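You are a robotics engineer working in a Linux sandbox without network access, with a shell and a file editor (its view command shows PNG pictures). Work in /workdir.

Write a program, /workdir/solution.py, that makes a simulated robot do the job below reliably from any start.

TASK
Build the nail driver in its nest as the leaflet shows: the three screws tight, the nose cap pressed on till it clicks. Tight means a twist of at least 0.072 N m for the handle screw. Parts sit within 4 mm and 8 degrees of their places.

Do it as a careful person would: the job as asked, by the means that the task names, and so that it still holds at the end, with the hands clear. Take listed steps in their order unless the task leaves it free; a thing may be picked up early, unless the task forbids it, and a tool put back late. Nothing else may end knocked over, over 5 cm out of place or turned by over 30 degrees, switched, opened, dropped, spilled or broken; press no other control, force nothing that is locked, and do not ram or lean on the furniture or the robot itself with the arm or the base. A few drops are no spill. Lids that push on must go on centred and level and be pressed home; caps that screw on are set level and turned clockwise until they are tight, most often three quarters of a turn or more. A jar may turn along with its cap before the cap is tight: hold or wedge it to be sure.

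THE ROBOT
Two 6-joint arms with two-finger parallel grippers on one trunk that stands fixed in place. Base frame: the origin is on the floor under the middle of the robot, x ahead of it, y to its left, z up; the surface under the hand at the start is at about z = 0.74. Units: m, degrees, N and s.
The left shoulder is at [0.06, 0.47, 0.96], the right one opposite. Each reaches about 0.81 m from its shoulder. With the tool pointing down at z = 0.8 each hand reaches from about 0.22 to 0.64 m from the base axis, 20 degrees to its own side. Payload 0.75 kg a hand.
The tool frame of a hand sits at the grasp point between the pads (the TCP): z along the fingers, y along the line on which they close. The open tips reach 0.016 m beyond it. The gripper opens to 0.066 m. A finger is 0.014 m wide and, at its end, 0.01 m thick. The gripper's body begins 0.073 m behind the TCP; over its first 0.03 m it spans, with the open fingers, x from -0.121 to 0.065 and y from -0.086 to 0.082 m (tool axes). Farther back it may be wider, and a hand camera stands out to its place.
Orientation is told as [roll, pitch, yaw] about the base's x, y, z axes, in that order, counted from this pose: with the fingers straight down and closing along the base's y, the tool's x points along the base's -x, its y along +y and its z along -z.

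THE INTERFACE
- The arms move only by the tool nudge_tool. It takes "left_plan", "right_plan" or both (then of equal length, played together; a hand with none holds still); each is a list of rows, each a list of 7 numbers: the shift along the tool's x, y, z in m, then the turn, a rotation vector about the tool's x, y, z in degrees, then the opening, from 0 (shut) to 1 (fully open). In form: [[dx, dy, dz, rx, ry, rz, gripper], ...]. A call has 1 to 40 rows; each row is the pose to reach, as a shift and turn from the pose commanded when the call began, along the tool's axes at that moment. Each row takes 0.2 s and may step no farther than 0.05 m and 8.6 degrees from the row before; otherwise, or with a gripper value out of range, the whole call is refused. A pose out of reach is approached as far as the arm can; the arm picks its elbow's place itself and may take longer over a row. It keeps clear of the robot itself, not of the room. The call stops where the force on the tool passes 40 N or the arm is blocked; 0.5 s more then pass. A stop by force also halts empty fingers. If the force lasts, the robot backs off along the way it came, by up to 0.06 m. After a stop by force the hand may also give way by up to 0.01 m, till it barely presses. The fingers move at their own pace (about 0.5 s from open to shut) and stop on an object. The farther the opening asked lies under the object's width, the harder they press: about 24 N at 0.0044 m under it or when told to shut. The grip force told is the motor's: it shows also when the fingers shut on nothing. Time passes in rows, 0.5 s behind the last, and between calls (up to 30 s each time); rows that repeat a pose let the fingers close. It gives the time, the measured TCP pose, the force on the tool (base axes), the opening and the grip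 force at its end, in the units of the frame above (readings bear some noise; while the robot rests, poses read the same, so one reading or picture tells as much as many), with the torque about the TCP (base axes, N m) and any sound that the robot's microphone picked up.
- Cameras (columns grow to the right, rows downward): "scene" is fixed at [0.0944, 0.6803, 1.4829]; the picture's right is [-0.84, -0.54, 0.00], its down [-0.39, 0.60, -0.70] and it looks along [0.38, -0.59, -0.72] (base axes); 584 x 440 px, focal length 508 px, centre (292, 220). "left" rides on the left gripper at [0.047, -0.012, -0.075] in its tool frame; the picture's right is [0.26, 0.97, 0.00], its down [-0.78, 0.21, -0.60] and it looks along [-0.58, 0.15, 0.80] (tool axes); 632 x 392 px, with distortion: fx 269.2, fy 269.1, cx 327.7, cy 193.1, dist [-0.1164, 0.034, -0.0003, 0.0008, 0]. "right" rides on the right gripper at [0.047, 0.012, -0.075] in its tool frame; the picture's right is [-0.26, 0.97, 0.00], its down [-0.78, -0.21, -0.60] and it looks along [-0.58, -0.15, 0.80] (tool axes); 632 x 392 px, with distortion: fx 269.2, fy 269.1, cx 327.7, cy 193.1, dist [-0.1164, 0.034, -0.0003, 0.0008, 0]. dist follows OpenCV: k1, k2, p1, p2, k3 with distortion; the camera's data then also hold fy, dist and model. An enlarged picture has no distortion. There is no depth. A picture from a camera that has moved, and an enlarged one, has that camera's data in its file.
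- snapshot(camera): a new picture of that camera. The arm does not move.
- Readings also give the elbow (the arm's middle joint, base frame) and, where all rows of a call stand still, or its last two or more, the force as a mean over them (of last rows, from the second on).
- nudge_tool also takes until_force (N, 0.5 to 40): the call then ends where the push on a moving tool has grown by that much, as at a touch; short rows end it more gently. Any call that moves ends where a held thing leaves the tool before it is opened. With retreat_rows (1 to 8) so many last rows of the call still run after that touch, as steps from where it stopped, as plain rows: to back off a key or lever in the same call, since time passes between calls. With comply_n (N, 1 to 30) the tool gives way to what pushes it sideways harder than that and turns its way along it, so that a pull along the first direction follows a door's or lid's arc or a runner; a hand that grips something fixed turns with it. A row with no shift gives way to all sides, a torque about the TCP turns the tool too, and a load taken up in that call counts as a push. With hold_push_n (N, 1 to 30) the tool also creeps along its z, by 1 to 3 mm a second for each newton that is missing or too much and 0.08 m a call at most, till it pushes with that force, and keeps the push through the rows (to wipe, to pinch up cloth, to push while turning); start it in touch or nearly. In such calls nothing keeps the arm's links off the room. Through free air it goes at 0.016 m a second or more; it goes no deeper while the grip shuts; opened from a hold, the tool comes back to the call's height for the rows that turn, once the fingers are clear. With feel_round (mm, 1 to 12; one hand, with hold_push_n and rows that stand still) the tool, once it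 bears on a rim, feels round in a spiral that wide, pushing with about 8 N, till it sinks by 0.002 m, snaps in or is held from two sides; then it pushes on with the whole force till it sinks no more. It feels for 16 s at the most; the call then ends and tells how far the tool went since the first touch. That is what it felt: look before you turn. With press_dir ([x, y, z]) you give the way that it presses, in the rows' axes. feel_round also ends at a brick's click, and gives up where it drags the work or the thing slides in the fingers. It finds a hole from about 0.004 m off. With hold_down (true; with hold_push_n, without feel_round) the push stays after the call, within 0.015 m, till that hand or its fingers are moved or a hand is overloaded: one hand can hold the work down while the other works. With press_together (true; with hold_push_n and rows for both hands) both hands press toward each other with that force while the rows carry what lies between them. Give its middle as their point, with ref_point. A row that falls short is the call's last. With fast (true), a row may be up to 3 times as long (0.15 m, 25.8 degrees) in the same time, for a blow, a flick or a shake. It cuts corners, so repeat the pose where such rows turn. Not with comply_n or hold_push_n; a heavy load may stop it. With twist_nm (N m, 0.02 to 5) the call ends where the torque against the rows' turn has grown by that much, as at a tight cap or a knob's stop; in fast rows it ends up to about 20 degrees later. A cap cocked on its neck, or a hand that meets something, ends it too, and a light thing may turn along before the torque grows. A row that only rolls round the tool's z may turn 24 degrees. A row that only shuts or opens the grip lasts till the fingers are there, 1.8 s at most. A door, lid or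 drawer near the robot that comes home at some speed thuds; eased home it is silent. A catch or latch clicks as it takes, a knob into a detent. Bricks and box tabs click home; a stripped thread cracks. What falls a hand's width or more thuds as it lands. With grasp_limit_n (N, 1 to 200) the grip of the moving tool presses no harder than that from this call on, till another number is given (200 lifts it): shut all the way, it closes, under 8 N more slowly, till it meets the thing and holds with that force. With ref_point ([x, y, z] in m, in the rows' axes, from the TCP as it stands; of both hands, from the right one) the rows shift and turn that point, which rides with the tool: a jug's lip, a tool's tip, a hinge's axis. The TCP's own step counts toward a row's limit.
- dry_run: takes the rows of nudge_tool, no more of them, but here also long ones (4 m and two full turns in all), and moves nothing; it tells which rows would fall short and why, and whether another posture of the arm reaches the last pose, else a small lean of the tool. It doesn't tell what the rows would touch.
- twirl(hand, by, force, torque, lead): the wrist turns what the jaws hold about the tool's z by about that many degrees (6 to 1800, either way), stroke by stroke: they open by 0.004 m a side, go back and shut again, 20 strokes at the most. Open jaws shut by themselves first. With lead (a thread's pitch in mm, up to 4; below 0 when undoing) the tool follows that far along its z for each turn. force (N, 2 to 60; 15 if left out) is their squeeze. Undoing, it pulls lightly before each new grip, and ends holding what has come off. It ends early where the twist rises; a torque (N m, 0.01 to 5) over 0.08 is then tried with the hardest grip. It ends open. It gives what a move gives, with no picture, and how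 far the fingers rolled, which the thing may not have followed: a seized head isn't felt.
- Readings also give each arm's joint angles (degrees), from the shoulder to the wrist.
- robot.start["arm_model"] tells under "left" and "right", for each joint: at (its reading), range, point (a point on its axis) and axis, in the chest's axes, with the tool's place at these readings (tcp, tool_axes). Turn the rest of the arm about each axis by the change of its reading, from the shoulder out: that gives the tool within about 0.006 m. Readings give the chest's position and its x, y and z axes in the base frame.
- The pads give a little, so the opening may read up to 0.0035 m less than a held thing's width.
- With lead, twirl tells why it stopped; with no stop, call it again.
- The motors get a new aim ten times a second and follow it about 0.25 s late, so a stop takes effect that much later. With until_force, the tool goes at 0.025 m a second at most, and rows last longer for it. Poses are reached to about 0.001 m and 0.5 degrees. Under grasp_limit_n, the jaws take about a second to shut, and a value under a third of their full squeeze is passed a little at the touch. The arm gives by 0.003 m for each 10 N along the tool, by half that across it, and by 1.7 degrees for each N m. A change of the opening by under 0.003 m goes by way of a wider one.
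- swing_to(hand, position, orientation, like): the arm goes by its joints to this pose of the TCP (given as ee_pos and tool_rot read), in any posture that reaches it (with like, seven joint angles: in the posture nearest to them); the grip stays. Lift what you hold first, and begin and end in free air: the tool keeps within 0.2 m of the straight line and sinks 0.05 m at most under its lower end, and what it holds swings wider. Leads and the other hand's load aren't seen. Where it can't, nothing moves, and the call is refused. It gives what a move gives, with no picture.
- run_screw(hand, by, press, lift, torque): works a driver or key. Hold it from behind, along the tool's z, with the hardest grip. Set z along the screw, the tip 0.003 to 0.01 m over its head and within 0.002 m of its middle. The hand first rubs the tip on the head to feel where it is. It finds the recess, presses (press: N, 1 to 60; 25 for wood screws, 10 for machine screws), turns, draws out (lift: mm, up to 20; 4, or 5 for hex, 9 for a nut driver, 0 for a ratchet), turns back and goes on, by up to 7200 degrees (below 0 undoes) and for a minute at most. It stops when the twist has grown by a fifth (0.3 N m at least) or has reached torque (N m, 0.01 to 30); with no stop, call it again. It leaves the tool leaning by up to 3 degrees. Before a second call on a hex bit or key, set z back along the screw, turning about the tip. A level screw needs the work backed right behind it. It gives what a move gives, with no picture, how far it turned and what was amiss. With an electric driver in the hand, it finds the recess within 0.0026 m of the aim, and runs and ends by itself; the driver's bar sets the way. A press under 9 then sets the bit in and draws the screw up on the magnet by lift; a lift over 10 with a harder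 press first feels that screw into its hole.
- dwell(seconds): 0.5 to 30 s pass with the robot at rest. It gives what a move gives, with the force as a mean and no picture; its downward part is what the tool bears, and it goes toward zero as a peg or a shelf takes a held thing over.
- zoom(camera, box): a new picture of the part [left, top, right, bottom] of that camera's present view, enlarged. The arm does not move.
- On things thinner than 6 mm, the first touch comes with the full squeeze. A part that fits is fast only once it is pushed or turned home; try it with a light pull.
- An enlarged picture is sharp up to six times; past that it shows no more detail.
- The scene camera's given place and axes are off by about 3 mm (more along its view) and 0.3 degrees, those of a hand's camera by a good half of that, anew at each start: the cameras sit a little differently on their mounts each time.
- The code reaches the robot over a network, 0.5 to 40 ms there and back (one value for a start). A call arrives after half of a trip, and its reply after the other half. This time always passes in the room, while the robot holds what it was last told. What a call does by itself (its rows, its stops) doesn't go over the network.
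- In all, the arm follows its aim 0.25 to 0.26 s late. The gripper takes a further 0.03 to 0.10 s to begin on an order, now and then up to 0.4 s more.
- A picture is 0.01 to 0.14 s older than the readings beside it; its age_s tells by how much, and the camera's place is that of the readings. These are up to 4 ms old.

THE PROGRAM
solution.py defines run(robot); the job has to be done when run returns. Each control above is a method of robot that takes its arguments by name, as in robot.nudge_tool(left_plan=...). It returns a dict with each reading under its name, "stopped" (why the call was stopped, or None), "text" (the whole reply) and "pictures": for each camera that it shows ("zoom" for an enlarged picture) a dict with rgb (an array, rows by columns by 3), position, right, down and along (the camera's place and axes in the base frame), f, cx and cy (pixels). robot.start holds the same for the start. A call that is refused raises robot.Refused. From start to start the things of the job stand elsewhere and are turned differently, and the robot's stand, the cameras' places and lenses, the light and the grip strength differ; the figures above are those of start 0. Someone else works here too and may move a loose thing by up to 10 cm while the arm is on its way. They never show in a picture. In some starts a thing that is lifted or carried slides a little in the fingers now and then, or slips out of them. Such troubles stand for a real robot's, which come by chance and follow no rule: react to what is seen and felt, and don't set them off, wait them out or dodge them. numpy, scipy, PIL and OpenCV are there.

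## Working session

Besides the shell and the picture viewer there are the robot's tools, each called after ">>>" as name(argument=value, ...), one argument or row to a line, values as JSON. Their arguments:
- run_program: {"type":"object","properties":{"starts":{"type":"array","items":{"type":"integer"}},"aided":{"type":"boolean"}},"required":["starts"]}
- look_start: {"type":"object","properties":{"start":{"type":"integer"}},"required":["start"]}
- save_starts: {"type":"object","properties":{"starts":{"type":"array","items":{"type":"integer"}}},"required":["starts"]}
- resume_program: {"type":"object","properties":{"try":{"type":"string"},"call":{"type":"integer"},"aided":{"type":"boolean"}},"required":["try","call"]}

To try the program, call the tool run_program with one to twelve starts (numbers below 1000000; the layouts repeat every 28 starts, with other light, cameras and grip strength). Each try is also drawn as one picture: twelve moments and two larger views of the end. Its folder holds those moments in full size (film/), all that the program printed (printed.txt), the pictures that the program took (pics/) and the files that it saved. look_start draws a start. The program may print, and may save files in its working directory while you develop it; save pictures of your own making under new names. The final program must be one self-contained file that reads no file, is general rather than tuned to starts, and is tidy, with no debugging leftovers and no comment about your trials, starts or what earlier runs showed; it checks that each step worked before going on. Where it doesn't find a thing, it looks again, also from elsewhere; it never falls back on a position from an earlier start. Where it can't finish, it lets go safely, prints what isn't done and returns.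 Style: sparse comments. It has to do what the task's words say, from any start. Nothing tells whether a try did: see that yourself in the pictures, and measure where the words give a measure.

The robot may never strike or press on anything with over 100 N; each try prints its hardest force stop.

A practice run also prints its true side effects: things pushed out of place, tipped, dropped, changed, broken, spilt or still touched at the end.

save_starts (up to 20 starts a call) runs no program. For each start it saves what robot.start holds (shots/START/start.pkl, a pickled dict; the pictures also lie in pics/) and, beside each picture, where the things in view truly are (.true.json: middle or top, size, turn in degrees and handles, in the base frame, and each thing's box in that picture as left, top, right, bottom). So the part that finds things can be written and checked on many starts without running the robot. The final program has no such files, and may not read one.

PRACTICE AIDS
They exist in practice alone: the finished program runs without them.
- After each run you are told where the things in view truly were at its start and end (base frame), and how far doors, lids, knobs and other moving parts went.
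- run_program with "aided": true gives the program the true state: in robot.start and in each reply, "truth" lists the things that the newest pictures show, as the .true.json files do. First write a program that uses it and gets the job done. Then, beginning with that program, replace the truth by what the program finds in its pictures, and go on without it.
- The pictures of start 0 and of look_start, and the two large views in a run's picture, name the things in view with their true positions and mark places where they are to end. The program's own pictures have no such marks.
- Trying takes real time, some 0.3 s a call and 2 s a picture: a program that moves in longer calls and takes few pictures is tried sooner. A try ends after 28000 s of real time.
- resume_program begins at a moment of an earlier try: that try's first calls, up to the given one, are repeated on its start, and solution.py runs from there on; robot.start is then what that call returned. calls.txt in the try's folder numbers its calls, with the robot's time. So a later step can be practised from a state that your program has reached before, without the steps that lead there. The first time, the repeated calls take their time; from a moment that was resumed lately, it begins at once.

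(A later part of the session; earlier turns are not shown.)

```bash
cd /workdir; cat src/f_bench.py src/h_search.py; cat tools/harness.py tools/main_dev.py
```

```text
# ---------------------------------------------------------------- the bench

MAP_CORNER, MAP_SIZE = np.array([0.0, -0.8]), np.array([1000, 1600])
WIDENINGS, CEILING = (1, 3, 21), 1.3
SIGHT = unit(np.array([-0.4, 0, 0.92]))
Shot = namedtuple('Shot', 'arm angles width picture')


def raised(T, mm, way=Z):
    return frame(p=way * mm * MM) @ T


def unsure(view, pose, move, tilt):
    """The covariance of a pose, as it seems from a camera whose own is known to so many mm and degrees."""
    return carried(inv(view.pose) @ pose, spread(move, tilt))


def loose(shape, pose, move, spin):
    """The covariance of the pose of a thing that may have slid by so many mm and turned by so many degrees."""
    return carried(frame(p=-apply(pose, shape.middle)) @ pose, spread([move, move, 0.2], [0.2, 0.2, spin]))


def turned(shape, pose, angles):
    middle = apply(pose, shape.middle)
    return [flat(*middle, a * DEG) @ frame(p=-middle) @ pose for a in angles]


def rested(shape, pose, seen):
    """The pose, slid and turned about the upright to where the shape was seen."""
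    a, b = apply(pose, shape.middle), apply(seen, shape.middle)
    return flat(b[0], b[1], a[2], heading(seen @ inv(pose))) @ frame(p=-a) @ pose


def relief(thing):
    """The thing's heights on a grid of 1 mm: the grid's window, and the heights in it at each widening."""
    if thing.relief[0] is not thing.pose:
        corners = (apply(thing.pose, thing.shape.corners)[:, :2] - MAP_CORNER) / MM
        low = np.clip(np.int32(corners.min(axis=0)) - 11, 0, MAP_SIZE - 1)
        high = np.clip(np.int32(corners.max(axis=0)) + 13, 1, MAP_SIZE)
        window = slice(low[0], high[0]), slice(low[1], high[1])
        xy = np.moveaxis(np.mgrid[window], 0, -1) * MM + MAP_CORNER
        heights = np.max([s.top(thing.pose, xy) for s in thing.shape.solids], axis=0)
        for hollow in thing.shape.hollows:
            floor = hollow.top(thing.pose, xy)
            heights = np.where(floor > 0, floor, heights)
        thing.relief = thing.pose, (window, [cv2.dilate(np.float32(heights), np.ones((n, n))) for n in WIDENINGS])
    return thing.relief[1]


class Terrain:
    """How high things stand over the table, as they are and widened for safety."""

    def __init__(self, things, floor):
        self.floor = floor
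        self.exact, self.near, self.wide = maps = np.full((3, *MAP_SIZE), TABLE, np.float32)
        maps[:, :160, 570:1030] = np.linspace(4, TABLE, 160)[:, None]
        for (rows, columns), heights in (relief(t) for t in things if t.pose is not None):
            maps[:, rows, columns] = np.maximum(maps[:, rows, columns], heights)

    @staticmethod
    def at(heights, P):
        cells = np.clip(np.int32((P[..., :2] - MAP_CORNER) / MM + 0.5), 0, MAP_SIZE - 1)
        return heights[cells[..., 0], cells[..., 1]]

    def sunk(self, heights, T, points):
        """How many mm the points must rise to be clear."""
        P = apply(T, points)
        return (self.at(heights, P) - P[:, 2]).max() / MM

    def finger_lift(self, T, width, heights=None):
        points = FINGER_POINTS + np.sign(FINGER_POINTS[:, 1:2]) * Y * width / 2 * MM
        return self.sunk(self.near if heights is None else heights, T, points)

    def body_lift(self, arm, T):
        return max(self.sunk(self.wide, T, PALM_POINTS) + 3, self.sunk(self.wide, arm.forearm(T), FOREARM_POINTS) + 10)

    def flight_lift(self, arm, T):
        """How far the hand, with what it holds, must rise to move about freely."""
        lifts = [self.body_lift(arm, T) + 8, self.finger_lift(T, arm.opening if arm.held is None else arm.width, self.wide) + 12,
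                 (self.floor - apply(T, TIP * MM)[2]) / MM + 8]
        if arm.held:
            lifts += [self.sunk(self.wide, T @ arm.hold, arm.held.points) + 12,
                      (self.floor - apply(T @ arm.hold, arm.held.points)[:, 2].min()) / MM + 4]
        return max(lifts)


class Bench:
    """Both arms and all that is known of the table."""

    def __init__(self, robot):
        self.robot = robot
        self.arms = self.left, self.right = Arm(robot, 'left'), Arm(robot, 'right')
        self.nest, self.board, self.stand = Thing('nest', NEST), Thing('board', BOARD), Thing('screw stand', STAND)
        self.rack, self.leaflet = Thing('screwdriver block', RACK), Thing('leaflet', LEAFLET)
        self.parts = make_parts()
        self.halves, self.screws = [self.parts[0], self.parts[7]], self.parts[8:11]
        self.cap, self.driver = self.parts[11:]
        self.things = [self.nest, self.board, self.stand, self.rack, self.leaflet, *self.parts]
        self.shots, self.sightings = [], []
        self.active, self.watcher, self.floor, self.edge = None, None, 1.01, 0.0
        self.random = np.random.default_rng(0)

    def part(self, name):
        return next(t for t in self.things if t.name == name)

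    def terrain(self, *without):
        return Terrain([t for t in self.things if t not in without], self.floor)

    def on_table(self, xy):
        """Whether places lie on this station's part of the table."""
        if self.nest.pose is None:
            return xy[..., 0] > self.edge
        return (xy[..., 0] > self.edge + 0.006) & (abs(xy[..., 1] - self.nest.middle[1] + 0.035) < 0.47)

    def other(self, arm):
        return self.left if arm is self.right else self.right

    def hop(self, arm, start, goal, terrain):
        """A path up, over and down between two poses, no higher than it must be; empty if there is none."""
        ups = np.maximum([terrain.flight_lift(arm, T) for T in (start, goal)], 0)
        for _ in range(8):
            a, b = raised(start, ups[0]), raised(goal, ups[1])
            if max(a[2, 3], b[2, 3]) > CEILING:
                break
            path = arm.sweep(b, a)
            poses = [arm.forward(q) for q in path]
            lifts = [terrain.flight_lift(arm, T) for T in poses]
            if max(lifts) < 2:
                rise = arm.straight(a, 0.025, start) + [arm.inverse(a)] if ups[0] > 2 else []
                return rise + path + (path[-1:] * 2 + arm.straight(goal, 0.02, b) if ups[1] > 2 else [])
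            worst = poses[np.argmax(lifts)][2, 3] + max(lifts) * MM
            ups = np.maximum(ups, (worst - np.array([start[2, 3], goal[2, 3]])) / MM + 2)
        return []

    def way(self, arm, goal):
        """A free path to a pose, if need be by way of another one high up."""
        terrain, start = self.terrain(), arm.pose
        path = self.hop(arm, start, goal, terrain)
        for _ in range(60):
            if path:
                return path
            place = np.array([0.38, -arm.side * 0.3, 1.1]) + self.random.normal(size=3) * (0.05, 0.1, 0.02)
            via = frame(rot(Z * self.random.uniform(-np.pi, np.pi)) @ DOWN, place)
            if arm.reaches(via, 5):
                legs = self.hop(arm, start, via, terrain), self.hop(arm, via, goal, terrain)
                path = all(legs) and legs[0] + legs[1]
        raise Failed('no free way for the %s arm' % arm.name)

    def travel(self, arm, goal):
        if self.active not in (None, arm):
            self.park(self.active)
        self.active = arm
        arm.follow(self.way(arm, goal))

    def park(self, arm):
        self.active = arm
        self.travel(arm, frame(DOWN, (0.3, -arm.side * 0.5, 1.1)))
        self.active = None

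    def outlooks(self, arm, point, distance, count, lean):
        """Hand poses, drawn at random, from which the camera looks at a point."""
        leans = Rotation.from_rotvec(self.random.normal(size=(count, 3)) * (lean, lean, 0))
        turns = Rotation.from_rotvec(np.outer(self.random.uniform(-np.pi, np.pi, count), Z))
        poses = np.tile(np.eye(4), (count, 1, 1))
        poses[:, :3, :3] = R = (leans * turns).as_matrix() @ DOWN
        poses[:, :3, 3] = point - R @ (SIGHT * distance + arm.mount[:3, 3])
        return poses, R @ SIGHT, arm.strain(poses) - np.sum(R * arm.pose[:3, :3], axis=(1, 2)) / 4

    def vantage(self, arm, point, distance, choice=400):
        """A free pose from which the hand's camera looks down at a point; less choice gives more variety."""
        terrain = self.terrain()
        for _ in range(12):
            poses, sights, cost = self.outlooks(arm, point, distance, choice, 0.35)
            for k in np.argsort(cost + 20 * sights[:, 2])[:np.isfinite(cost).sum()]:
                if arm.reaches(poses[k], 12) and terrain.flight_lift(arm, poses[k]) < 0:
                    return poses[k]
            distance *= 1.05
        return None

    def side_path(self, worker, points, tools):
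        """A path for the free hand to where it sees the points from the side, with the worker at these poses."""
        arm, terrain, point = self.other(worker), self.terrain(), points.mean(axis=0)
        taken = cKDTree(np.vstack([worker.body(T) for T in tools]))
        own = unit(point - (tools[0] @ worker.mount)[:3, 3])
        blockers = [(shape, inv(tools[0])) for shape in (PALM, fingers(worker.width))]
        blockers += [(t.shape, inv(t.pose)) for t in self.things if t.pose is not None]
        draws = [(d, *self.outlooks(arm, point, d, 500, 0.55)) for d in (0.18, 0.21, 0.25, 0.3)]
        poses = np.vstack([draw[1] for draw in draws])
        cost = np.concatenate([strain / 3 + 4 * (sights @ own) ** 2 + ((sights[:, 2] + 0.5) / 0.2) ** 2 + 20 * d
                               for d, _, sights, strain in draws])

        def apart(T):
            return taken.query(arm.body(T), distance_upper_bound=0.04)[0].min() > 0.035

        def in_sight(T):
            eye = apply(T, arm.mount[:3, 3])
            return not (OPEN.hides(arm.mount[:3, 3], apply(inv(T), points), 6 * MM).any()
                        or any(shape.hides(apply(back, eye), apply(back, points), MM).any() for shape, back in blockers))

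        for T in poses[np.argsort(cost)[:min(np.isfinite(cost).sum(), 400)]]:
            if arm.reaches(T, 10) and in_sight(T) and apart(T) and terrain.flight_lift(arm, T) < 0:
                path = self.way(arm, T)
                if all(apart(arm.forward(q)) for q in path):
                    return path
        return None

    @contextmanager
    def watching(self, worker, points, tools):
        """Has the free hand watch the points for a while."""
        arm, path = self.other(worker), self.side_path(worker, points, tools)
        home, arm.opening = arm.joints, SPAN
        if path:
            arm.follow(path)
            self.watcher = arm
        try:
            yield
        finally:
            if path:
                self.watcher = None
                arm.follow(path[::-1] + [home])

    def shot(self, arm, points=None, margin=20):
        """A picture from a hand, enlarged round the points (with a margin in mm) if any are given."""
        camera = arm.pose @ arm.mount
        box = np.array([130, 0, 530, 248])
        if points is not None:
            P = apply(inv(camera), points)
            depth = max(np.median(P[:, 2]), 0.06)
            uv = P[:, :2] / np.maximum(P[:, 2:], 0.02)
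            r2 = np.minimum(np.sum(uv ** 2, axis=1, keepdims=True), 2)
            uv = np.clip(269 * uv * (1 - 0.116 * r2 + 0.034 * r2 ** 2) + (328, 193), 0, (632, 392))
            share = ((np.ptp(uv, axis=0) + 2 * margin * MM * 269 / depth) / (632, 392)).max()
            half = np.array([316, 196]) * np.clip(max(share, 0.05 / depth), 0.17, 0.9)
            middle = np.clip((uv.min(axis=0) + uv.max(axis=0)) / 2, half, (632, 392) - half)
            box = np.r_[middle - half, middle + half]
        return Shot(arm, arm.angles, arm.width, arm.picture(box))

    def view(self, arm, points, margin):
        return self.recall(self.shot(arm, points, margin))

    def recall(self, shot):
        """The view that a shot gives, with all that is known by now."""
        arm = shot.arm
        hand = arm.forward(shot.angles + arm.offsets)
        blockers = [(fingers(shot.width), hand)] + [(t.shape, t.pose) for t in self.things if t.pose is not None]
        blockers += [(a.held.shape, a.pose @ a.hold) for a in self.arms if a.held]
        if arm is self.watcher:
            worker = self.other(arm)
            blockers += [(fingers(worker.width), worker.pose), (PALM, worker.pose)]
        return View(shot.picture, hand @ arm.mount, blockers)

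    def find_fingers(self, arm, shots):
        """Corrects the camera's place on the hand by the open fingers, which alone stay sharp in the mean of the shots."""
        shots = [shot for shot in shots if shot.arm is arm]
        mean = np.uint8(np.mean([shot.picture['rgb'] for shot in shots], axis=0))
        view, shape = View({**shots[0].picture, 'rgb': mean}, arm.mount), fingers(np.median([shot.width for shot in shots]))
        cov = carried(inv(arm.mount), spread([2, 2, 4], 0.17))
        fits = [view.fit(shape, np.eye(4), cov, 6, view.search(shape, [shift(z=z)], 30)[1]) for z in range(-9, 10, 3)]
        T, _, share = max(fits, key=lambda fit: fit[2])
        log('fingers', arm.name, np.array([f[2] for f in fits]), untwist(T)[:3] / MM)
        if share > 0.6:
            arm.mount = inv(T) @ arm.mount

    def sight_nest(self, shot):
        """Looks for the nest in a shot, and calibrates on it if it shows well."""
        view, pose = self.recall(shot), self.nest.pose
        known = sum(s[0] is shot.arm for s in self.sightings)
        cov = unsure(view, pose, 10, 3)
        seen = view.track(NEST, turned(NEST, pose, range(-12, 13, 6) if known < 3 else [0]), cov, 50 if known < 3 else 20)[0]
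        seen, cov, share = view.fit(NEST, pose, cov, 4, seen)
        if share > 0.75:
            seen = inv(view.pose) @ seen
            weight = inv(np.linalg.cholesky(2 * cov + carried(seen, spread(0.6, 0.12))))
            self.sightings.append((shot.arm, shot.angles, seen, weight))
            self.calibrate()

    def calibrate(self):
        """Fits the joints' offsets and the nest's place to all sightings."""
        def place(x):
            return flat(*x[12:14], TABLE + PLATE, x[14])

        def misses(x):
            out = [x[:12] / np.tile([1.5, 1, 1, 3, 2, 4], 2) / DEG]
            for arm, angles, seen, weight in self.sightings:
                offsets = x[:6] if arm is self.left else x[6:12]
                miss = weight @ untwist(inv(arm.forward(angles + offsets) @ arm.mount @ seen) @ place(x))
                out.append(miss / (1 + miss @ miss / 30) ** 0.25)
            return np.concatenate(out)

        start = np.r_[self.left.offsets, self.right.offsets, self.nest.pose[:2, 3], heading(self.nest.pose)]
        x = least_squares(misses, start, x_scale=0.01, ftol=1e-3).x
        self.left.offsets, self.right.offsets, self.nest.pose = x[:6], x[6:12], place(x)

class Searcher(Bench):
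    """Looks round the table."""

    def shoot(self, arm, point, distance, choice=400, points=None, margin=20):
        """Goes to look at a point and takes a shot; None if the arm cannot get a view of it."""
        pose = self.vantage(arm, np.asarray(point), distance, choice)
        if pose is None:
            return None
        arm.opening = SPAN
        self.travel(arm, pose)
        return self.shot(arm, points, margin)

    def nearer(self, point):
        return min(self.arms, key=lambda a: norm(a.shoulder - point) - 0.04 * (a is self.active))

    def overview(self, jog=0.0):
        spots = [(x + jog, y + jog, TABLE) for k, y in enumerate(np.arange(0.36, -0.5, -0.16))
                 for x in (0.32, 0.48, 0.64)[::(-1) ** k]] + [(0.52, -0.45 + jog, 0.85), (0.45, -0.3 + jog, 0.85)]
        shots = [self.shoot(self.left if y > -0.03 else self.right, (x, y, z), 0.39) for x, y, z in spots]
        return [shot for shot in shots if shot]

    def first_look(self):
        """Calibrates the cameras and the arms, and finds everything."""
        for arm in self.arms:
            arm.settle()
        self.park(self.right)
        driver = self.driver
        for jog in (0, 0.05, -0.05):
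            self.shots += self.overview(jog)
            for arm in self.arms:
                self.find_fingers(arm, self.shots)
            survey = Survey(self, self.shots)
            if self.nest.pose is None:
                self.edge = survey.table_edge()
                self.nest.pose = survey.find_nest()
            if self.nest.pose is None:
                continue
            for k in survey.best_views(NEST, self.nest.pose, 12):
                self.sight_nest(self.shots[k])
            survey = Survey(self, self.shots)
            self.leaflet.pose, driver.pose = survey.find_leaflet(), survey.find_driver()
            if self.leaflet.pose is not None and driver.pose is not None:
                break
        if self.nest.pose is None or driver.pose is None:
            raise Failed('the nest or the screwdriver was not found')
        if self.leaflet.pose is None:
            self.leaflet.pose = flat(self.nest.middle[0] + 0.25, self.nest.middle[1], TABLE, 0)
        self.rack.pose, self.floor = driver.pose, TABLE + 0.09
        for arm in (self.right, self.left):
            self.tune(arm)
        self.take_stock(self.shots)
        self.floor = TABLE + 0.04

    def tune(self, arm):
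        """Finishes an arm's calibration with near views of the nest."""
        for distance in np.linspace(0.28, 0.19, 6):
            shot = self.shoot(arm, self.nest.middle, distance, 12, apply(self.nest.pose, NEST.corners), 15)
            if shot:
                self.shots.append(shot)
                self.sight_nest(shot)

    def take_stock(self, shots):
        """Finds all that is missing in these shots."""
        if self.driver.pose is None and not self.held(self.driver):
            self.driver.pose = Survey(self, shots).find_driver()
            self.rack.pose = self.rack.pose if self.driver.pose is None else self.driver.pose
        if self.board.pose is None and any(p.cradled for p in self.parts):
            self.board.pose = Survey(self, shots).find_board()
        for part in self.missing():
            if part.cradled:
                part.pose = None if self.board.pose is None else self.board.pose @ part.cradle
            elif part in self.halves:
                part.pose = Survey(self, shots).find_part(part)
        if self.stand.pose is None:
            self.stand.pose = Survey(self, shots).find_stand()
        small = [p for p in self.missing() if not p.cradled and p not in (*self.halves, self.driver)]
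        for name in dict.fromkeys(p.name for p in small):
            alike, tried = [p for p in small if p.name == name], []
            for poses in Survey(self, shots).candidates(alike[0], 7):
                if not alike:
                    break
                middle = apply(poses[0], alike[0].shape.middle)
                if all(norm(point - middle) > 0.02 for point in tried):
                    alike[0].pose = self.inspect(alike[0], middle)
                    tried.append(middle if alike[0].pose is None else alike[0].middle)
                    alike = [p for p in alike if p.pose is None]

    def held(self, part):
        return any(arm.held is part for arm in self.arms)

    def missing(self):
        return [p for p in self.parts if p.pose is None and not p.fitted and not self.held(p)]

    def inspect(self, part, point):
        """Looks closely for a small part round a point."""
        arm, size = self.nearer(point), np.ptp(part.shape.corners) / MM
        shots = [self.shoot(arm, point, 0.2, choice, point[None], 30 + size / 2) for choice in (200, 8, 8)]
        survey = Survey(self, [shot for shot in shots if shot])
        poses = survey.scan(part, point, 14 + size / 6) if survey.views else []
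        others = [p.middle for p in self.parts if p is not part and p.pose is not None and p.name == part.name]
        poses = [T for T in poses if all(norm(apply(T, part.shape.middle) - other) > 8 * MM for other in others)]
        pose = survey.best(part.shape, [[T] for T in poses], 3, 0.55)
        for v in survey.views if poses else (): show(v, part, survey.debug[1] if survey.debug[1] is not None else poses[0], survey.score)
        log('inspect', part.name, point / MM, len(poses), '%.2f' % (survey.score if poses else 0), pose is not None and pose[2, 2].round(1))
        return pose

    def find(self, part, near):
        """Looks for a part round a place, then all over the table."""
        log('FIND', part.name, near / MM)
        part.cradled, part.sought = part.cradled and not part.sought, True
        if not part.cradled and part not in (*self.halves, self.driver):
            part.pose = None
            part.pose = self.inspect(part, near)
            if part.pose is not None:
                return
        for jog in (None, 0.04, -0.04):
            for thing in [self.board] + [p for p in self.parts if p.cradled] if part.cradled else [part]:
                thing.pose = None
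            if jog is None:
                spots = [(near[0] + x, near[1] + y, TABLE) for x, y in ((0, 0), (.06, 0), (0, .06), (-.06, 0), (0, -.06))]
                shots = [shot for shot in (self.shoot(self.nearer(near), spot, 0.32) for spot in spots) if shot]
            else:
                shots = self.overview(jog)
            if shots:
                self.take_stock(shots)
            if part.pose is not None:
                return
        raise Failed('the %s was not found' % part.name)

# ---- development harness
import pickle, os, time, traceback
np.set_printoptions(precision=2,suppress=True,linewidth=200)
U6=np.r_[[MM]*3,[DEG]*3]
class Counted:
    def __init__(s,r): s.r,s.n,s.start,s.truth,s.t=r,0,r.start,[],0;s.Refused=r.Refused;s.start={**pickle.load(open('/workdir/shots/0/start.pkl','rb')),**r.start}
    def __getattr__(s,name):
        f=getattr(s.r,name)
        def g(**k):
            out=f(**k);s.n+=1;s.t=out.get('time',s.t);s.last=out
            if out.get('truth') and out.get('pictures'): s.truth=out['truth']
            return out
        return g
DEV=dict(robot=None,view=None,im=None,k=0,t0=time.time(),out=None)
def log(*a):
    if DEV['out'] is None: DEV['out']=open('log.txt','w')
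    print('%d %.0fs'%(DEV['robot'].n if DEV['robot'] else 0,time.time()-DEV['t0']),*a,file=DEV['out'],flush=True)
def show(view,thing,pose,share):
    if not hasattr(view,'dev'):
        view.dev=D={};D['k']=0;DEV['i']=DEV.get('i',0)+1;D['name']='v%04d_%03d'%(DEV['robot'].n,DEV['i'])
        D['im']=np.clip(view.rgb*float(min(2.2,110/np.median(view.rgb[...,0]))),0,255).astype(np.uint8)
        D['rec']=dict(rgb=cv2.imencode('.png',view.rgb)[1],f=view.f,centre=view.centre,pose=view.pose,fits=[],
            blockers=[(next((t.name for t in DEV['B'].things if t.shape is s),99. if s is PALM else float(abs(s.solids[0].corners[:,1]).min()*2000-.2)),view.pose@inv(b)) for s,b,_,_ in view.blockers])
    D=view.dev;im=D['im'];col=[(0,255,0),(0,255,255),(255,255,0),(255,0,255)][D['k']%4];D['k']+=1
    for p in view.edges(thing.shape,inv(view.pose)@pose,4)[1]: im[int(round(p[1])),int(round(p[0]))]=col
    cv2.putText(im,'%s %.2f'%(thing.name,share),(3,14+14*D['k']),0,.45,col,1)
    cv2.imwrite(D['name']+'.png',im[...,::-1]);D['rec']['fits'].append((thing.name,pose,share));pickle.dump(D['rec'],open(D['name']+'.pkl','wb'))
def checkpoint(B,name):
    st=dict(things=[{k:v for k,v in t.__dict__.items() if k in('pose','fitted','cradled','state','home','tight')} for t in B.things],
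      arms=[{k:(B.things.index(v) if k=='held' and v else v) for k,v in a.__dict__.items() if k!='robot'} for a in B.arms],
      B={k:v for k,v in B.__dict__.items() if k in('floor','edge','random','memo')},active=B.active and B.active.name,n=B.robot.n)
    pickle.dump(st,open('state_%s.pkl'%name,'wb'));log('CHECKPOINT',name)
def restore(B,f):
    st=pickle.load(open(f,'rb'))
    for t,d in zip(B.things,st['things']): t.__dict__.update(d)
    for a,d in zip(B.arms,st['arms']):
        a.__dict__.update(d)
        if d['held'] is not None: a.held=B.things[d['held']]
    B.__dict__.update(st['B']);B.active=st['active'] and getattr(B,st['active']);B.robot.n=st['n']
    if B.parts[7].fitted: B.close_up()
def begin(robot,cls):
    DEV['robot']=robot=Counted(robot);DEV['t0']=time.time();DEV['B']=B=cls(robot);return B
def tr(part):
    name={'pegged half':'pegged','drilled half':'drilled','ram':'brass','button':'release','screw':'handle screw','driver':'electric','tube':'nail tube'}.get(part.name,part.name)
    return [(t['centre'],t.get('tilt'),t.get('yaw')) for t in DEV['robot'].truth if name in t['name'] and 'centre' in t]
TN={'pegged half':'pegged','drilled half':'drilled','ram':'brass','button':'release','screw':'handle screw','driver':'electric','tube':'nail tube'}
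def halfframe():
    B=DEV['B']
    for t in DEV['robot'].truth:
        if 'pegged' in t['name'] and B.parts[0].fitted: DEV['H']=flat(*t['centre'],t['yaw']*DEG)@shift(-74.85,42.4,-11)
    return DEV.get('H',B.nest.pose)
def off(part):
    H=halfframe();L=[t for t in DEV['robot'].truth if TN.get(part.name,part.name) in t['name'] and 'tilt' in t]
    if not L: return 'T-'
    want=apply(part.home,part.shape.middle if part.name!='pegged half' else np.array([74.85,-42.4,11])*MM)
    t=min(L,key=lambda t:norm(apply(inv(H),t['centre'])-want))
    return 'T%s t%s y%s'%(((apply(inv(H),t['centre'])-want)/MM).round(0).astype(int).tolist(),t['tilt'],t['yaw'])
def bit():
    B=DEV['B']
    if not B.robot.start.get('truth') and not DEV['robot'].truth: return ''
    DEV['robot'].zoom(camera='right',box=[0,0,632,392]);T=DEV['robot'].truth
    sh=[t for t in T if 'shaft' in t['name']];S=[t for t in T if t['name']=='handle screw']
    if not sh: return 'B-'
    sh=sh[0];p=np.array(sh['pivot'])
    if not S: return 'B%s'%(p/MM)
    s=min(S,key=lambda t:norm(t['centre']-p))
    return 'B%s z%.0f sz%.0f ax%s turn %.0f yaw %.0f'%(((p-s['centre'])[:2]/MM).round(0),p[2]/MM-780,s['centre'][2]/MM-769.5,sh['axis'][:2],sh['now'],s['yaw'])
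def said(r): return [l for l in r['text'].split('\n') if not l.startswith(('left','right','chest','time'))],r['right_ft_force']
def final():
    B=DEV['B']
    for p in B.parts[:12]:
        log('FINAL',p.name,off(p))
def run(robot):
    B=begin(robot,Builder)
    try: B.build()
    except Exception: log(traceback.format_exc())
    try: B.leave()
    except Exception: log(traceback.format_exc())
    log('UNDONE',B.undone());print('UNDONE',B.undone()[:2])
    try: final()
    except Exception: log(traceback.format_exc())
```

```bash
cd /workdir; python3 tools/sum.py runs/035_* ; cat tools/seg.sh; grep -n "checkpoint\|CHECK" runs/035_start89/log.txt | head -20
```

```text
100: aside:screw LOST:screw aside:screw pegged(2 T[8,8,0] t0) tube(1 T[0,1,0] t90) buffer(4 T[-1,0,-1] t90) ram(2 T[-1,1,0] t90) ramS(3 T[4,1,-1] t90) aside:buttonS LOST:buttonS aside:buttonS stop*11 LOST:buttonS stop*7 !!Refused: it found no way there; nothing moved END@432 1120s undone
103: aside:screw pegged(1 T[-5,-5,0] t0) tube(1 T[0,0,0] t90) buffer(3 T[-1,0,0] t90) ram(25 arrFalse thereFalse T[-5,1,0] t90) ram(2 T[1,0,0] t90) LOST:ramS*2 stop*42 !!Refused: it found no way there; nothing moved END@615 1693s undone
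105: missing['screw'] pegged(1 T[1,-3,0] t0) tube(1 T[-1,0,0] t90) aside:buffer buffer(3 T[-1,0,0] t90) F40*7 ram(7 T[1,1,0] t90) aside:ramS stop*7 !!Refused: it found no way there; nothing moved*2 stop !!Refused: it found no way there; nothing moved END@426 1079s undone
84: missing['screw'] aside:screw*2 LOST:screw pegged(1 T[2,1,0] t0) tube(1 T[-1,1,0] t90) buffer(3 T[0,1,-1] t90) slip LOST:ram ram(4 T[2,0,0] t90) F40*6 ramS(22 thereFalse T[3,1,5] t103) slip LOST:ramS aside:ramS inf !!<run_path>.Failed: the ram spring is out of reach END@880 2118s undone
85: missing['screw', 'screw'] aside:screw*2 pegged(1 T[-1,-1,0] t0) tube(2 T[0,1,0] t90) buffer(3 T[-1,1,-1] t90) F40*2 !!Refused: it found no way there; nothing moved END@413 1117s undone
86: aside:screw F40 pegged(2 T[-2,1,0] t0) tube(1 T[-1,0,0] t90) buffer(3 T[-1,1,0] t90) F40*3 ram(14 thereFalse T[0,-5,10] t98) slip LOST:ram aside:ram inf !!<run_path>.Failed: the ram is out of reach END@376 1193s undone
88: aside:screw F40 pegged(2 T[-1,-3,0] t0) tube(1 T[-1,0,0] t90) buffer(3 T[-1,0,0] t90) ram(2 T[-2,0,0] t90) F40*3 stop*18 !!Refused: it found no way there; nothing moved stop END@411 1155s undone
89: aside:screw*2 pegged(1 T[1,2,0] t0) tube(1 T[0,0,0] t90) buffer(3 T[0,0,-1] t90) ram(2 T[1,1,0] t90) F40*21 ramS(16 T[2,1,-1] t90) F40 LOST:buttonS F40*3 buttonS(2 T[16,0,-3] t90) button(29 T[-1,-1,0] t0) F40*7 drilled(5 T[0,0,1] t0) screw(2 T[0,-1,4] t0) screw(2 T[0,0,4] t0)*2 p*14 !!<run_path>.Failed: a screw would not tighten END@1244 2908s undone
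91: aside:screw pegged(1 T[5,-2,0] t0) tube(1 T[0,2,0] t90) buffer(3 T[-1,1,0] t90) ram(2 T[1,0,0] t90) F40*2 stop*10 !!Refused: it found no way there; nothing moved F40 END@404 1105s undone
93: aside:screw*2 LOST:screw aside:screw F40*2 pegged(3 T[-1,-1,0] t0) tube(1 T[-1,-1,0] t90) buffer(3 T[-1,0,0] t90) LOST:ram ram(4 T[0,0,0] t90) F40 !!Refused: row 2 steps farther than a row can; nothing moved END@439 1251s undone
95: aside:screw*2 pegged(1 T[2,-4,0] t0) tube(2 T[0,0,0] t90) buffer(3 T[-1,0,0] t90) ram(2 T[-3,1,0] t90) ramS(27 arrFalse thereFalse T[-3,5,10] t110) F40*13 ramS(33 arrFalse thereFalse T[-5,0,5] t138) stop LOST:ramS aside:ramS inf !!<run_path>.Failed: the ram spring is out of reach END@789 2227s undone
97: aside:screw*2 pegged(1 T[5,-1,0] t0) tube(1 T[0,0,0] t90) buffer(3 T[-1,1,-1] t90) F40 ram(13 T[-1,0,-14] t91) F40 stop*30 !!Refused: it found no way there; nothing moved END@456 1334s undone
#!/bin/sh
# seg.sh RUNDIR FROMCALL TOCALL [width]
awk -v a=$2 -v b=$3 '$1+0>=a && $1+0<=b && $2~/^[0-9]+s$/' $1/log.txt | sed 's/ [0-9]*s / /; s/  */ /g; s/\[ /[/g; s/ \]/]/g; s/stopped in row/row/; s/np.float64//g; s/array//g' | cut -c1-${4:-150}
8:96 327s CHECKPOINT looked
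25:146 467s CHECKPOINT pegged_half
35:171 528s CHECKPOINT tube
47:209 624s CHECKPOINT buffer
60:248 711s CHECKPOINT ram
74:294 804s CHECKPOINT ram_spring
243:510 1298s CHECKPOINT button_spring
286:586 1434s CHECKPOINT button
331:739 1883s CHECKPOINT drilled_half
393:827 2071s CHECKPOINT screw0
404:860 2127s CHECKPOINT screw1
416:895 2196s CHECKPOINT screw2
427:924 2263s CHECKPOINT driver
```

```bash
cd /workdir; tools/seg.sh runs/035_start89 924 1060 190
```

```text
924 TRUTH screw True True T[0, 0, 4] t0 y25.0
924 CHECKPOINT driver
927 sight driver 0.93 [-1.36 0.35 -0.09 0.14 0.02 0.39]
930 pick miss [-0.44 0.44 -1.06] width 41.6
932 lifted [0.88] [-2.78 0.12 1.68 -0.47 -0.21 -0.11]
935 rise left 0.78 [0.07 -0.13 3.73] T[0, -1, 4] t0 y-100.0
948 align [2.15 1.67 -0.17] [0.89 0.54] [-0.08 -0.05 0.09 0.1 -0.03 -0.02]
957 align [1.34 -0.14 -0.96] [0.89 0.62] [-0.08 -0.04 0.06 0.14 -0.06 -0.11]
966 align [0.76 -0.48 -1.36] [0.9 0.64] [0.04 0. -0.03 -0. 0.01 0.01]
967 aim left [0.48 0.78 13.58] B[0. 0.] z14 sz4 ax[-0.01, -0.01] turn -0 yaw -100
969 peck [-0.91 -3.08 -1.26] B[1. 1.] z8 sz4 ax[0.0, -0.01] turn -0 yaw -101
971 rise left 0.70 [0.08 -0.07 3.73] T[-1, -1, 4] t0 y-101.0
981 align [0.67 0.57 -0.41] [0.91 0.67] [-0.04 0.01 0.01 -0.01 -0.02 -0.02]
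982 aim left [-0.35 0.51 12.63] B[0. 0.] z13 sz4 ax[0.0, 0.0] turn -0 yaw -101
984 peck [-0.35 -2.6 -1.88] B[1. 2.] z9 sz4 ax[0.0, -0.01] turn -39 yaw -133
986 rise left 0.72 [0.09 -0.08 3.64] T[-1, -1, 4] t0 y-135.0
999 align [-0.85 0.96 0.51] [0.91 0.69] [-0.01 -0.03 0. 0.05 0. -0.01]
1005 align [-0.02 -0.23 -0.29] [0.92 0.65] [-0. 0.01 0. -0.04 -0. 0.02]
1006 aim left [0.04 0.13 12.44] B[0. 0.] z13 sz4 ax[0.0, 0.0] turn -46 yaw -135
1008 peck [0.13 -1.73 -1.36] B[0. 0.] z7 sz4 ax[0.0, 0.0] turn -46 yaw -135
1010 press 6 [-0.67 -1.87 3.33] B[0. 0.] z4 sz2 ax[0.0, 0.01] turn -858 yaw 136 (['stops so far: 32, the hardest at 40 N'], [1.4, 2.5, -5.7]) [0.38, -0.17, -0.12]
1012 press 7 [-0.35 -4.05 6.24] B[0. 0.] z1 sz-0 ax[-0.01, 0.03] turn -3073 yaw 177 (['stops so far: 32, the hardest at 40 N'], [-3.3, -1.6, -7.0]) [0.71, -0.1, 0.11]
1014 rise left 0.92 [-0.11 -0.14 -0.75] T[0, 0, -1] t0 y177.0
1027 align [-0.75 0.11 0.37] [0.92 0.7] [0. -0.02 0.03 0.04 0.02 -0.01]
1028 aim left [-0.57 -0.45 7.39] B[0. -1.] z8 sz-0 ax[0.0, 0.0] turn -3087 yaw 177
1030 peck [-0.96 -1.58 -1.15] B[0. 1.] z3 sz-0 ax[0.0, -0.01] turn -3087 yaw 176
1032 press 6 [-0.3 -3.44 0.82] B[0. 0.] z2 sz-0 ax[0.0, 0.02] turn -3592 yaw 168 (['stops so far: 32, the hardest at 40 N'], [-4.3, -3.0, -3.6]) [-0.13, -0.06, -0.27]
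1034 press 7 [0.95 -7.25 1.85] B[0. 0.] z2 sz-0 ax[0.0, 0.03] turn -4954 yaw 147 (['stops so far: 32, the hardest at 40 N'], [-4.8, -5.7, -6.0]) [0.25, 0.13, 0.05]
1036 rise left 0.96 [-0.08 -0.15 -0.59] T[0, 0, -1] t0 y147.0
1049 align [1.79 -0.24 -0.98] [0.96 0.62] [-0.07 0.04 -0.01 -0.14 -0.03 0.03]
1055 align [0.62 0.29 -1.16] [0.95 0.59] [0.01 -0.03 0.01 0.09 0.01 -0.02]
1056 aim left [-0.12 0.64 9.07] B[-1. 1.] z10 sz-0 ax[-0.01, -0.01] turn -4954 yaw 147
1058 peck [-0.85 -2.09 -1.95] B[0. 1.] z3 sz-0 ax[-0.01, -0.01] turn -4954 yaw 146
1060 press 6 [-4.3 -0.6 3.59] B[6. 5.] z0 sz-0 ax[-0.03, -0.03] turn -5630 yaw 147 (['stops so far: 32, the hardest at 40 N'], [5.2, 3.0, -5.4]) [0.32, -0.24, 0.19]
```

```bash
cd /workdir; ls start0/pics shots/0/pics; ls runs/035_start89 | head -5; ls runs | tail -40 | tr '\n' ' '
```

```text
shots/0/pics:
000_left.json
000_left.png
000_left.true.json
000_right.json
000_right.png
000_right.true.json
000_scene.json
000_scene.png
000_scene.true.json

start0/pics:
000_left.json
000_left.png
000_right.json
000_right.png
000_scene.json
000_scene.png
calls.txt
film
film.png
log.txt
pics
022_start3 023_start3 024_start3 025_start3 026_start3 027_start3 028_start3 029_start58 030_start58 030_start63 030_start64 030_start66 030_start67 030_start69 030_start71 030_start72 030_start75 030_start77 030_start80 030_start82 031_start58 031_start66 031_start77 032_start58 033_start58 034_start28 034_start31 034_start58 035_start100 035_start103 035_start105 035_start84 035_start85 035_start86 035_start88 035_start89 035_start91 035_start93 035_start95 035_start97 
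```

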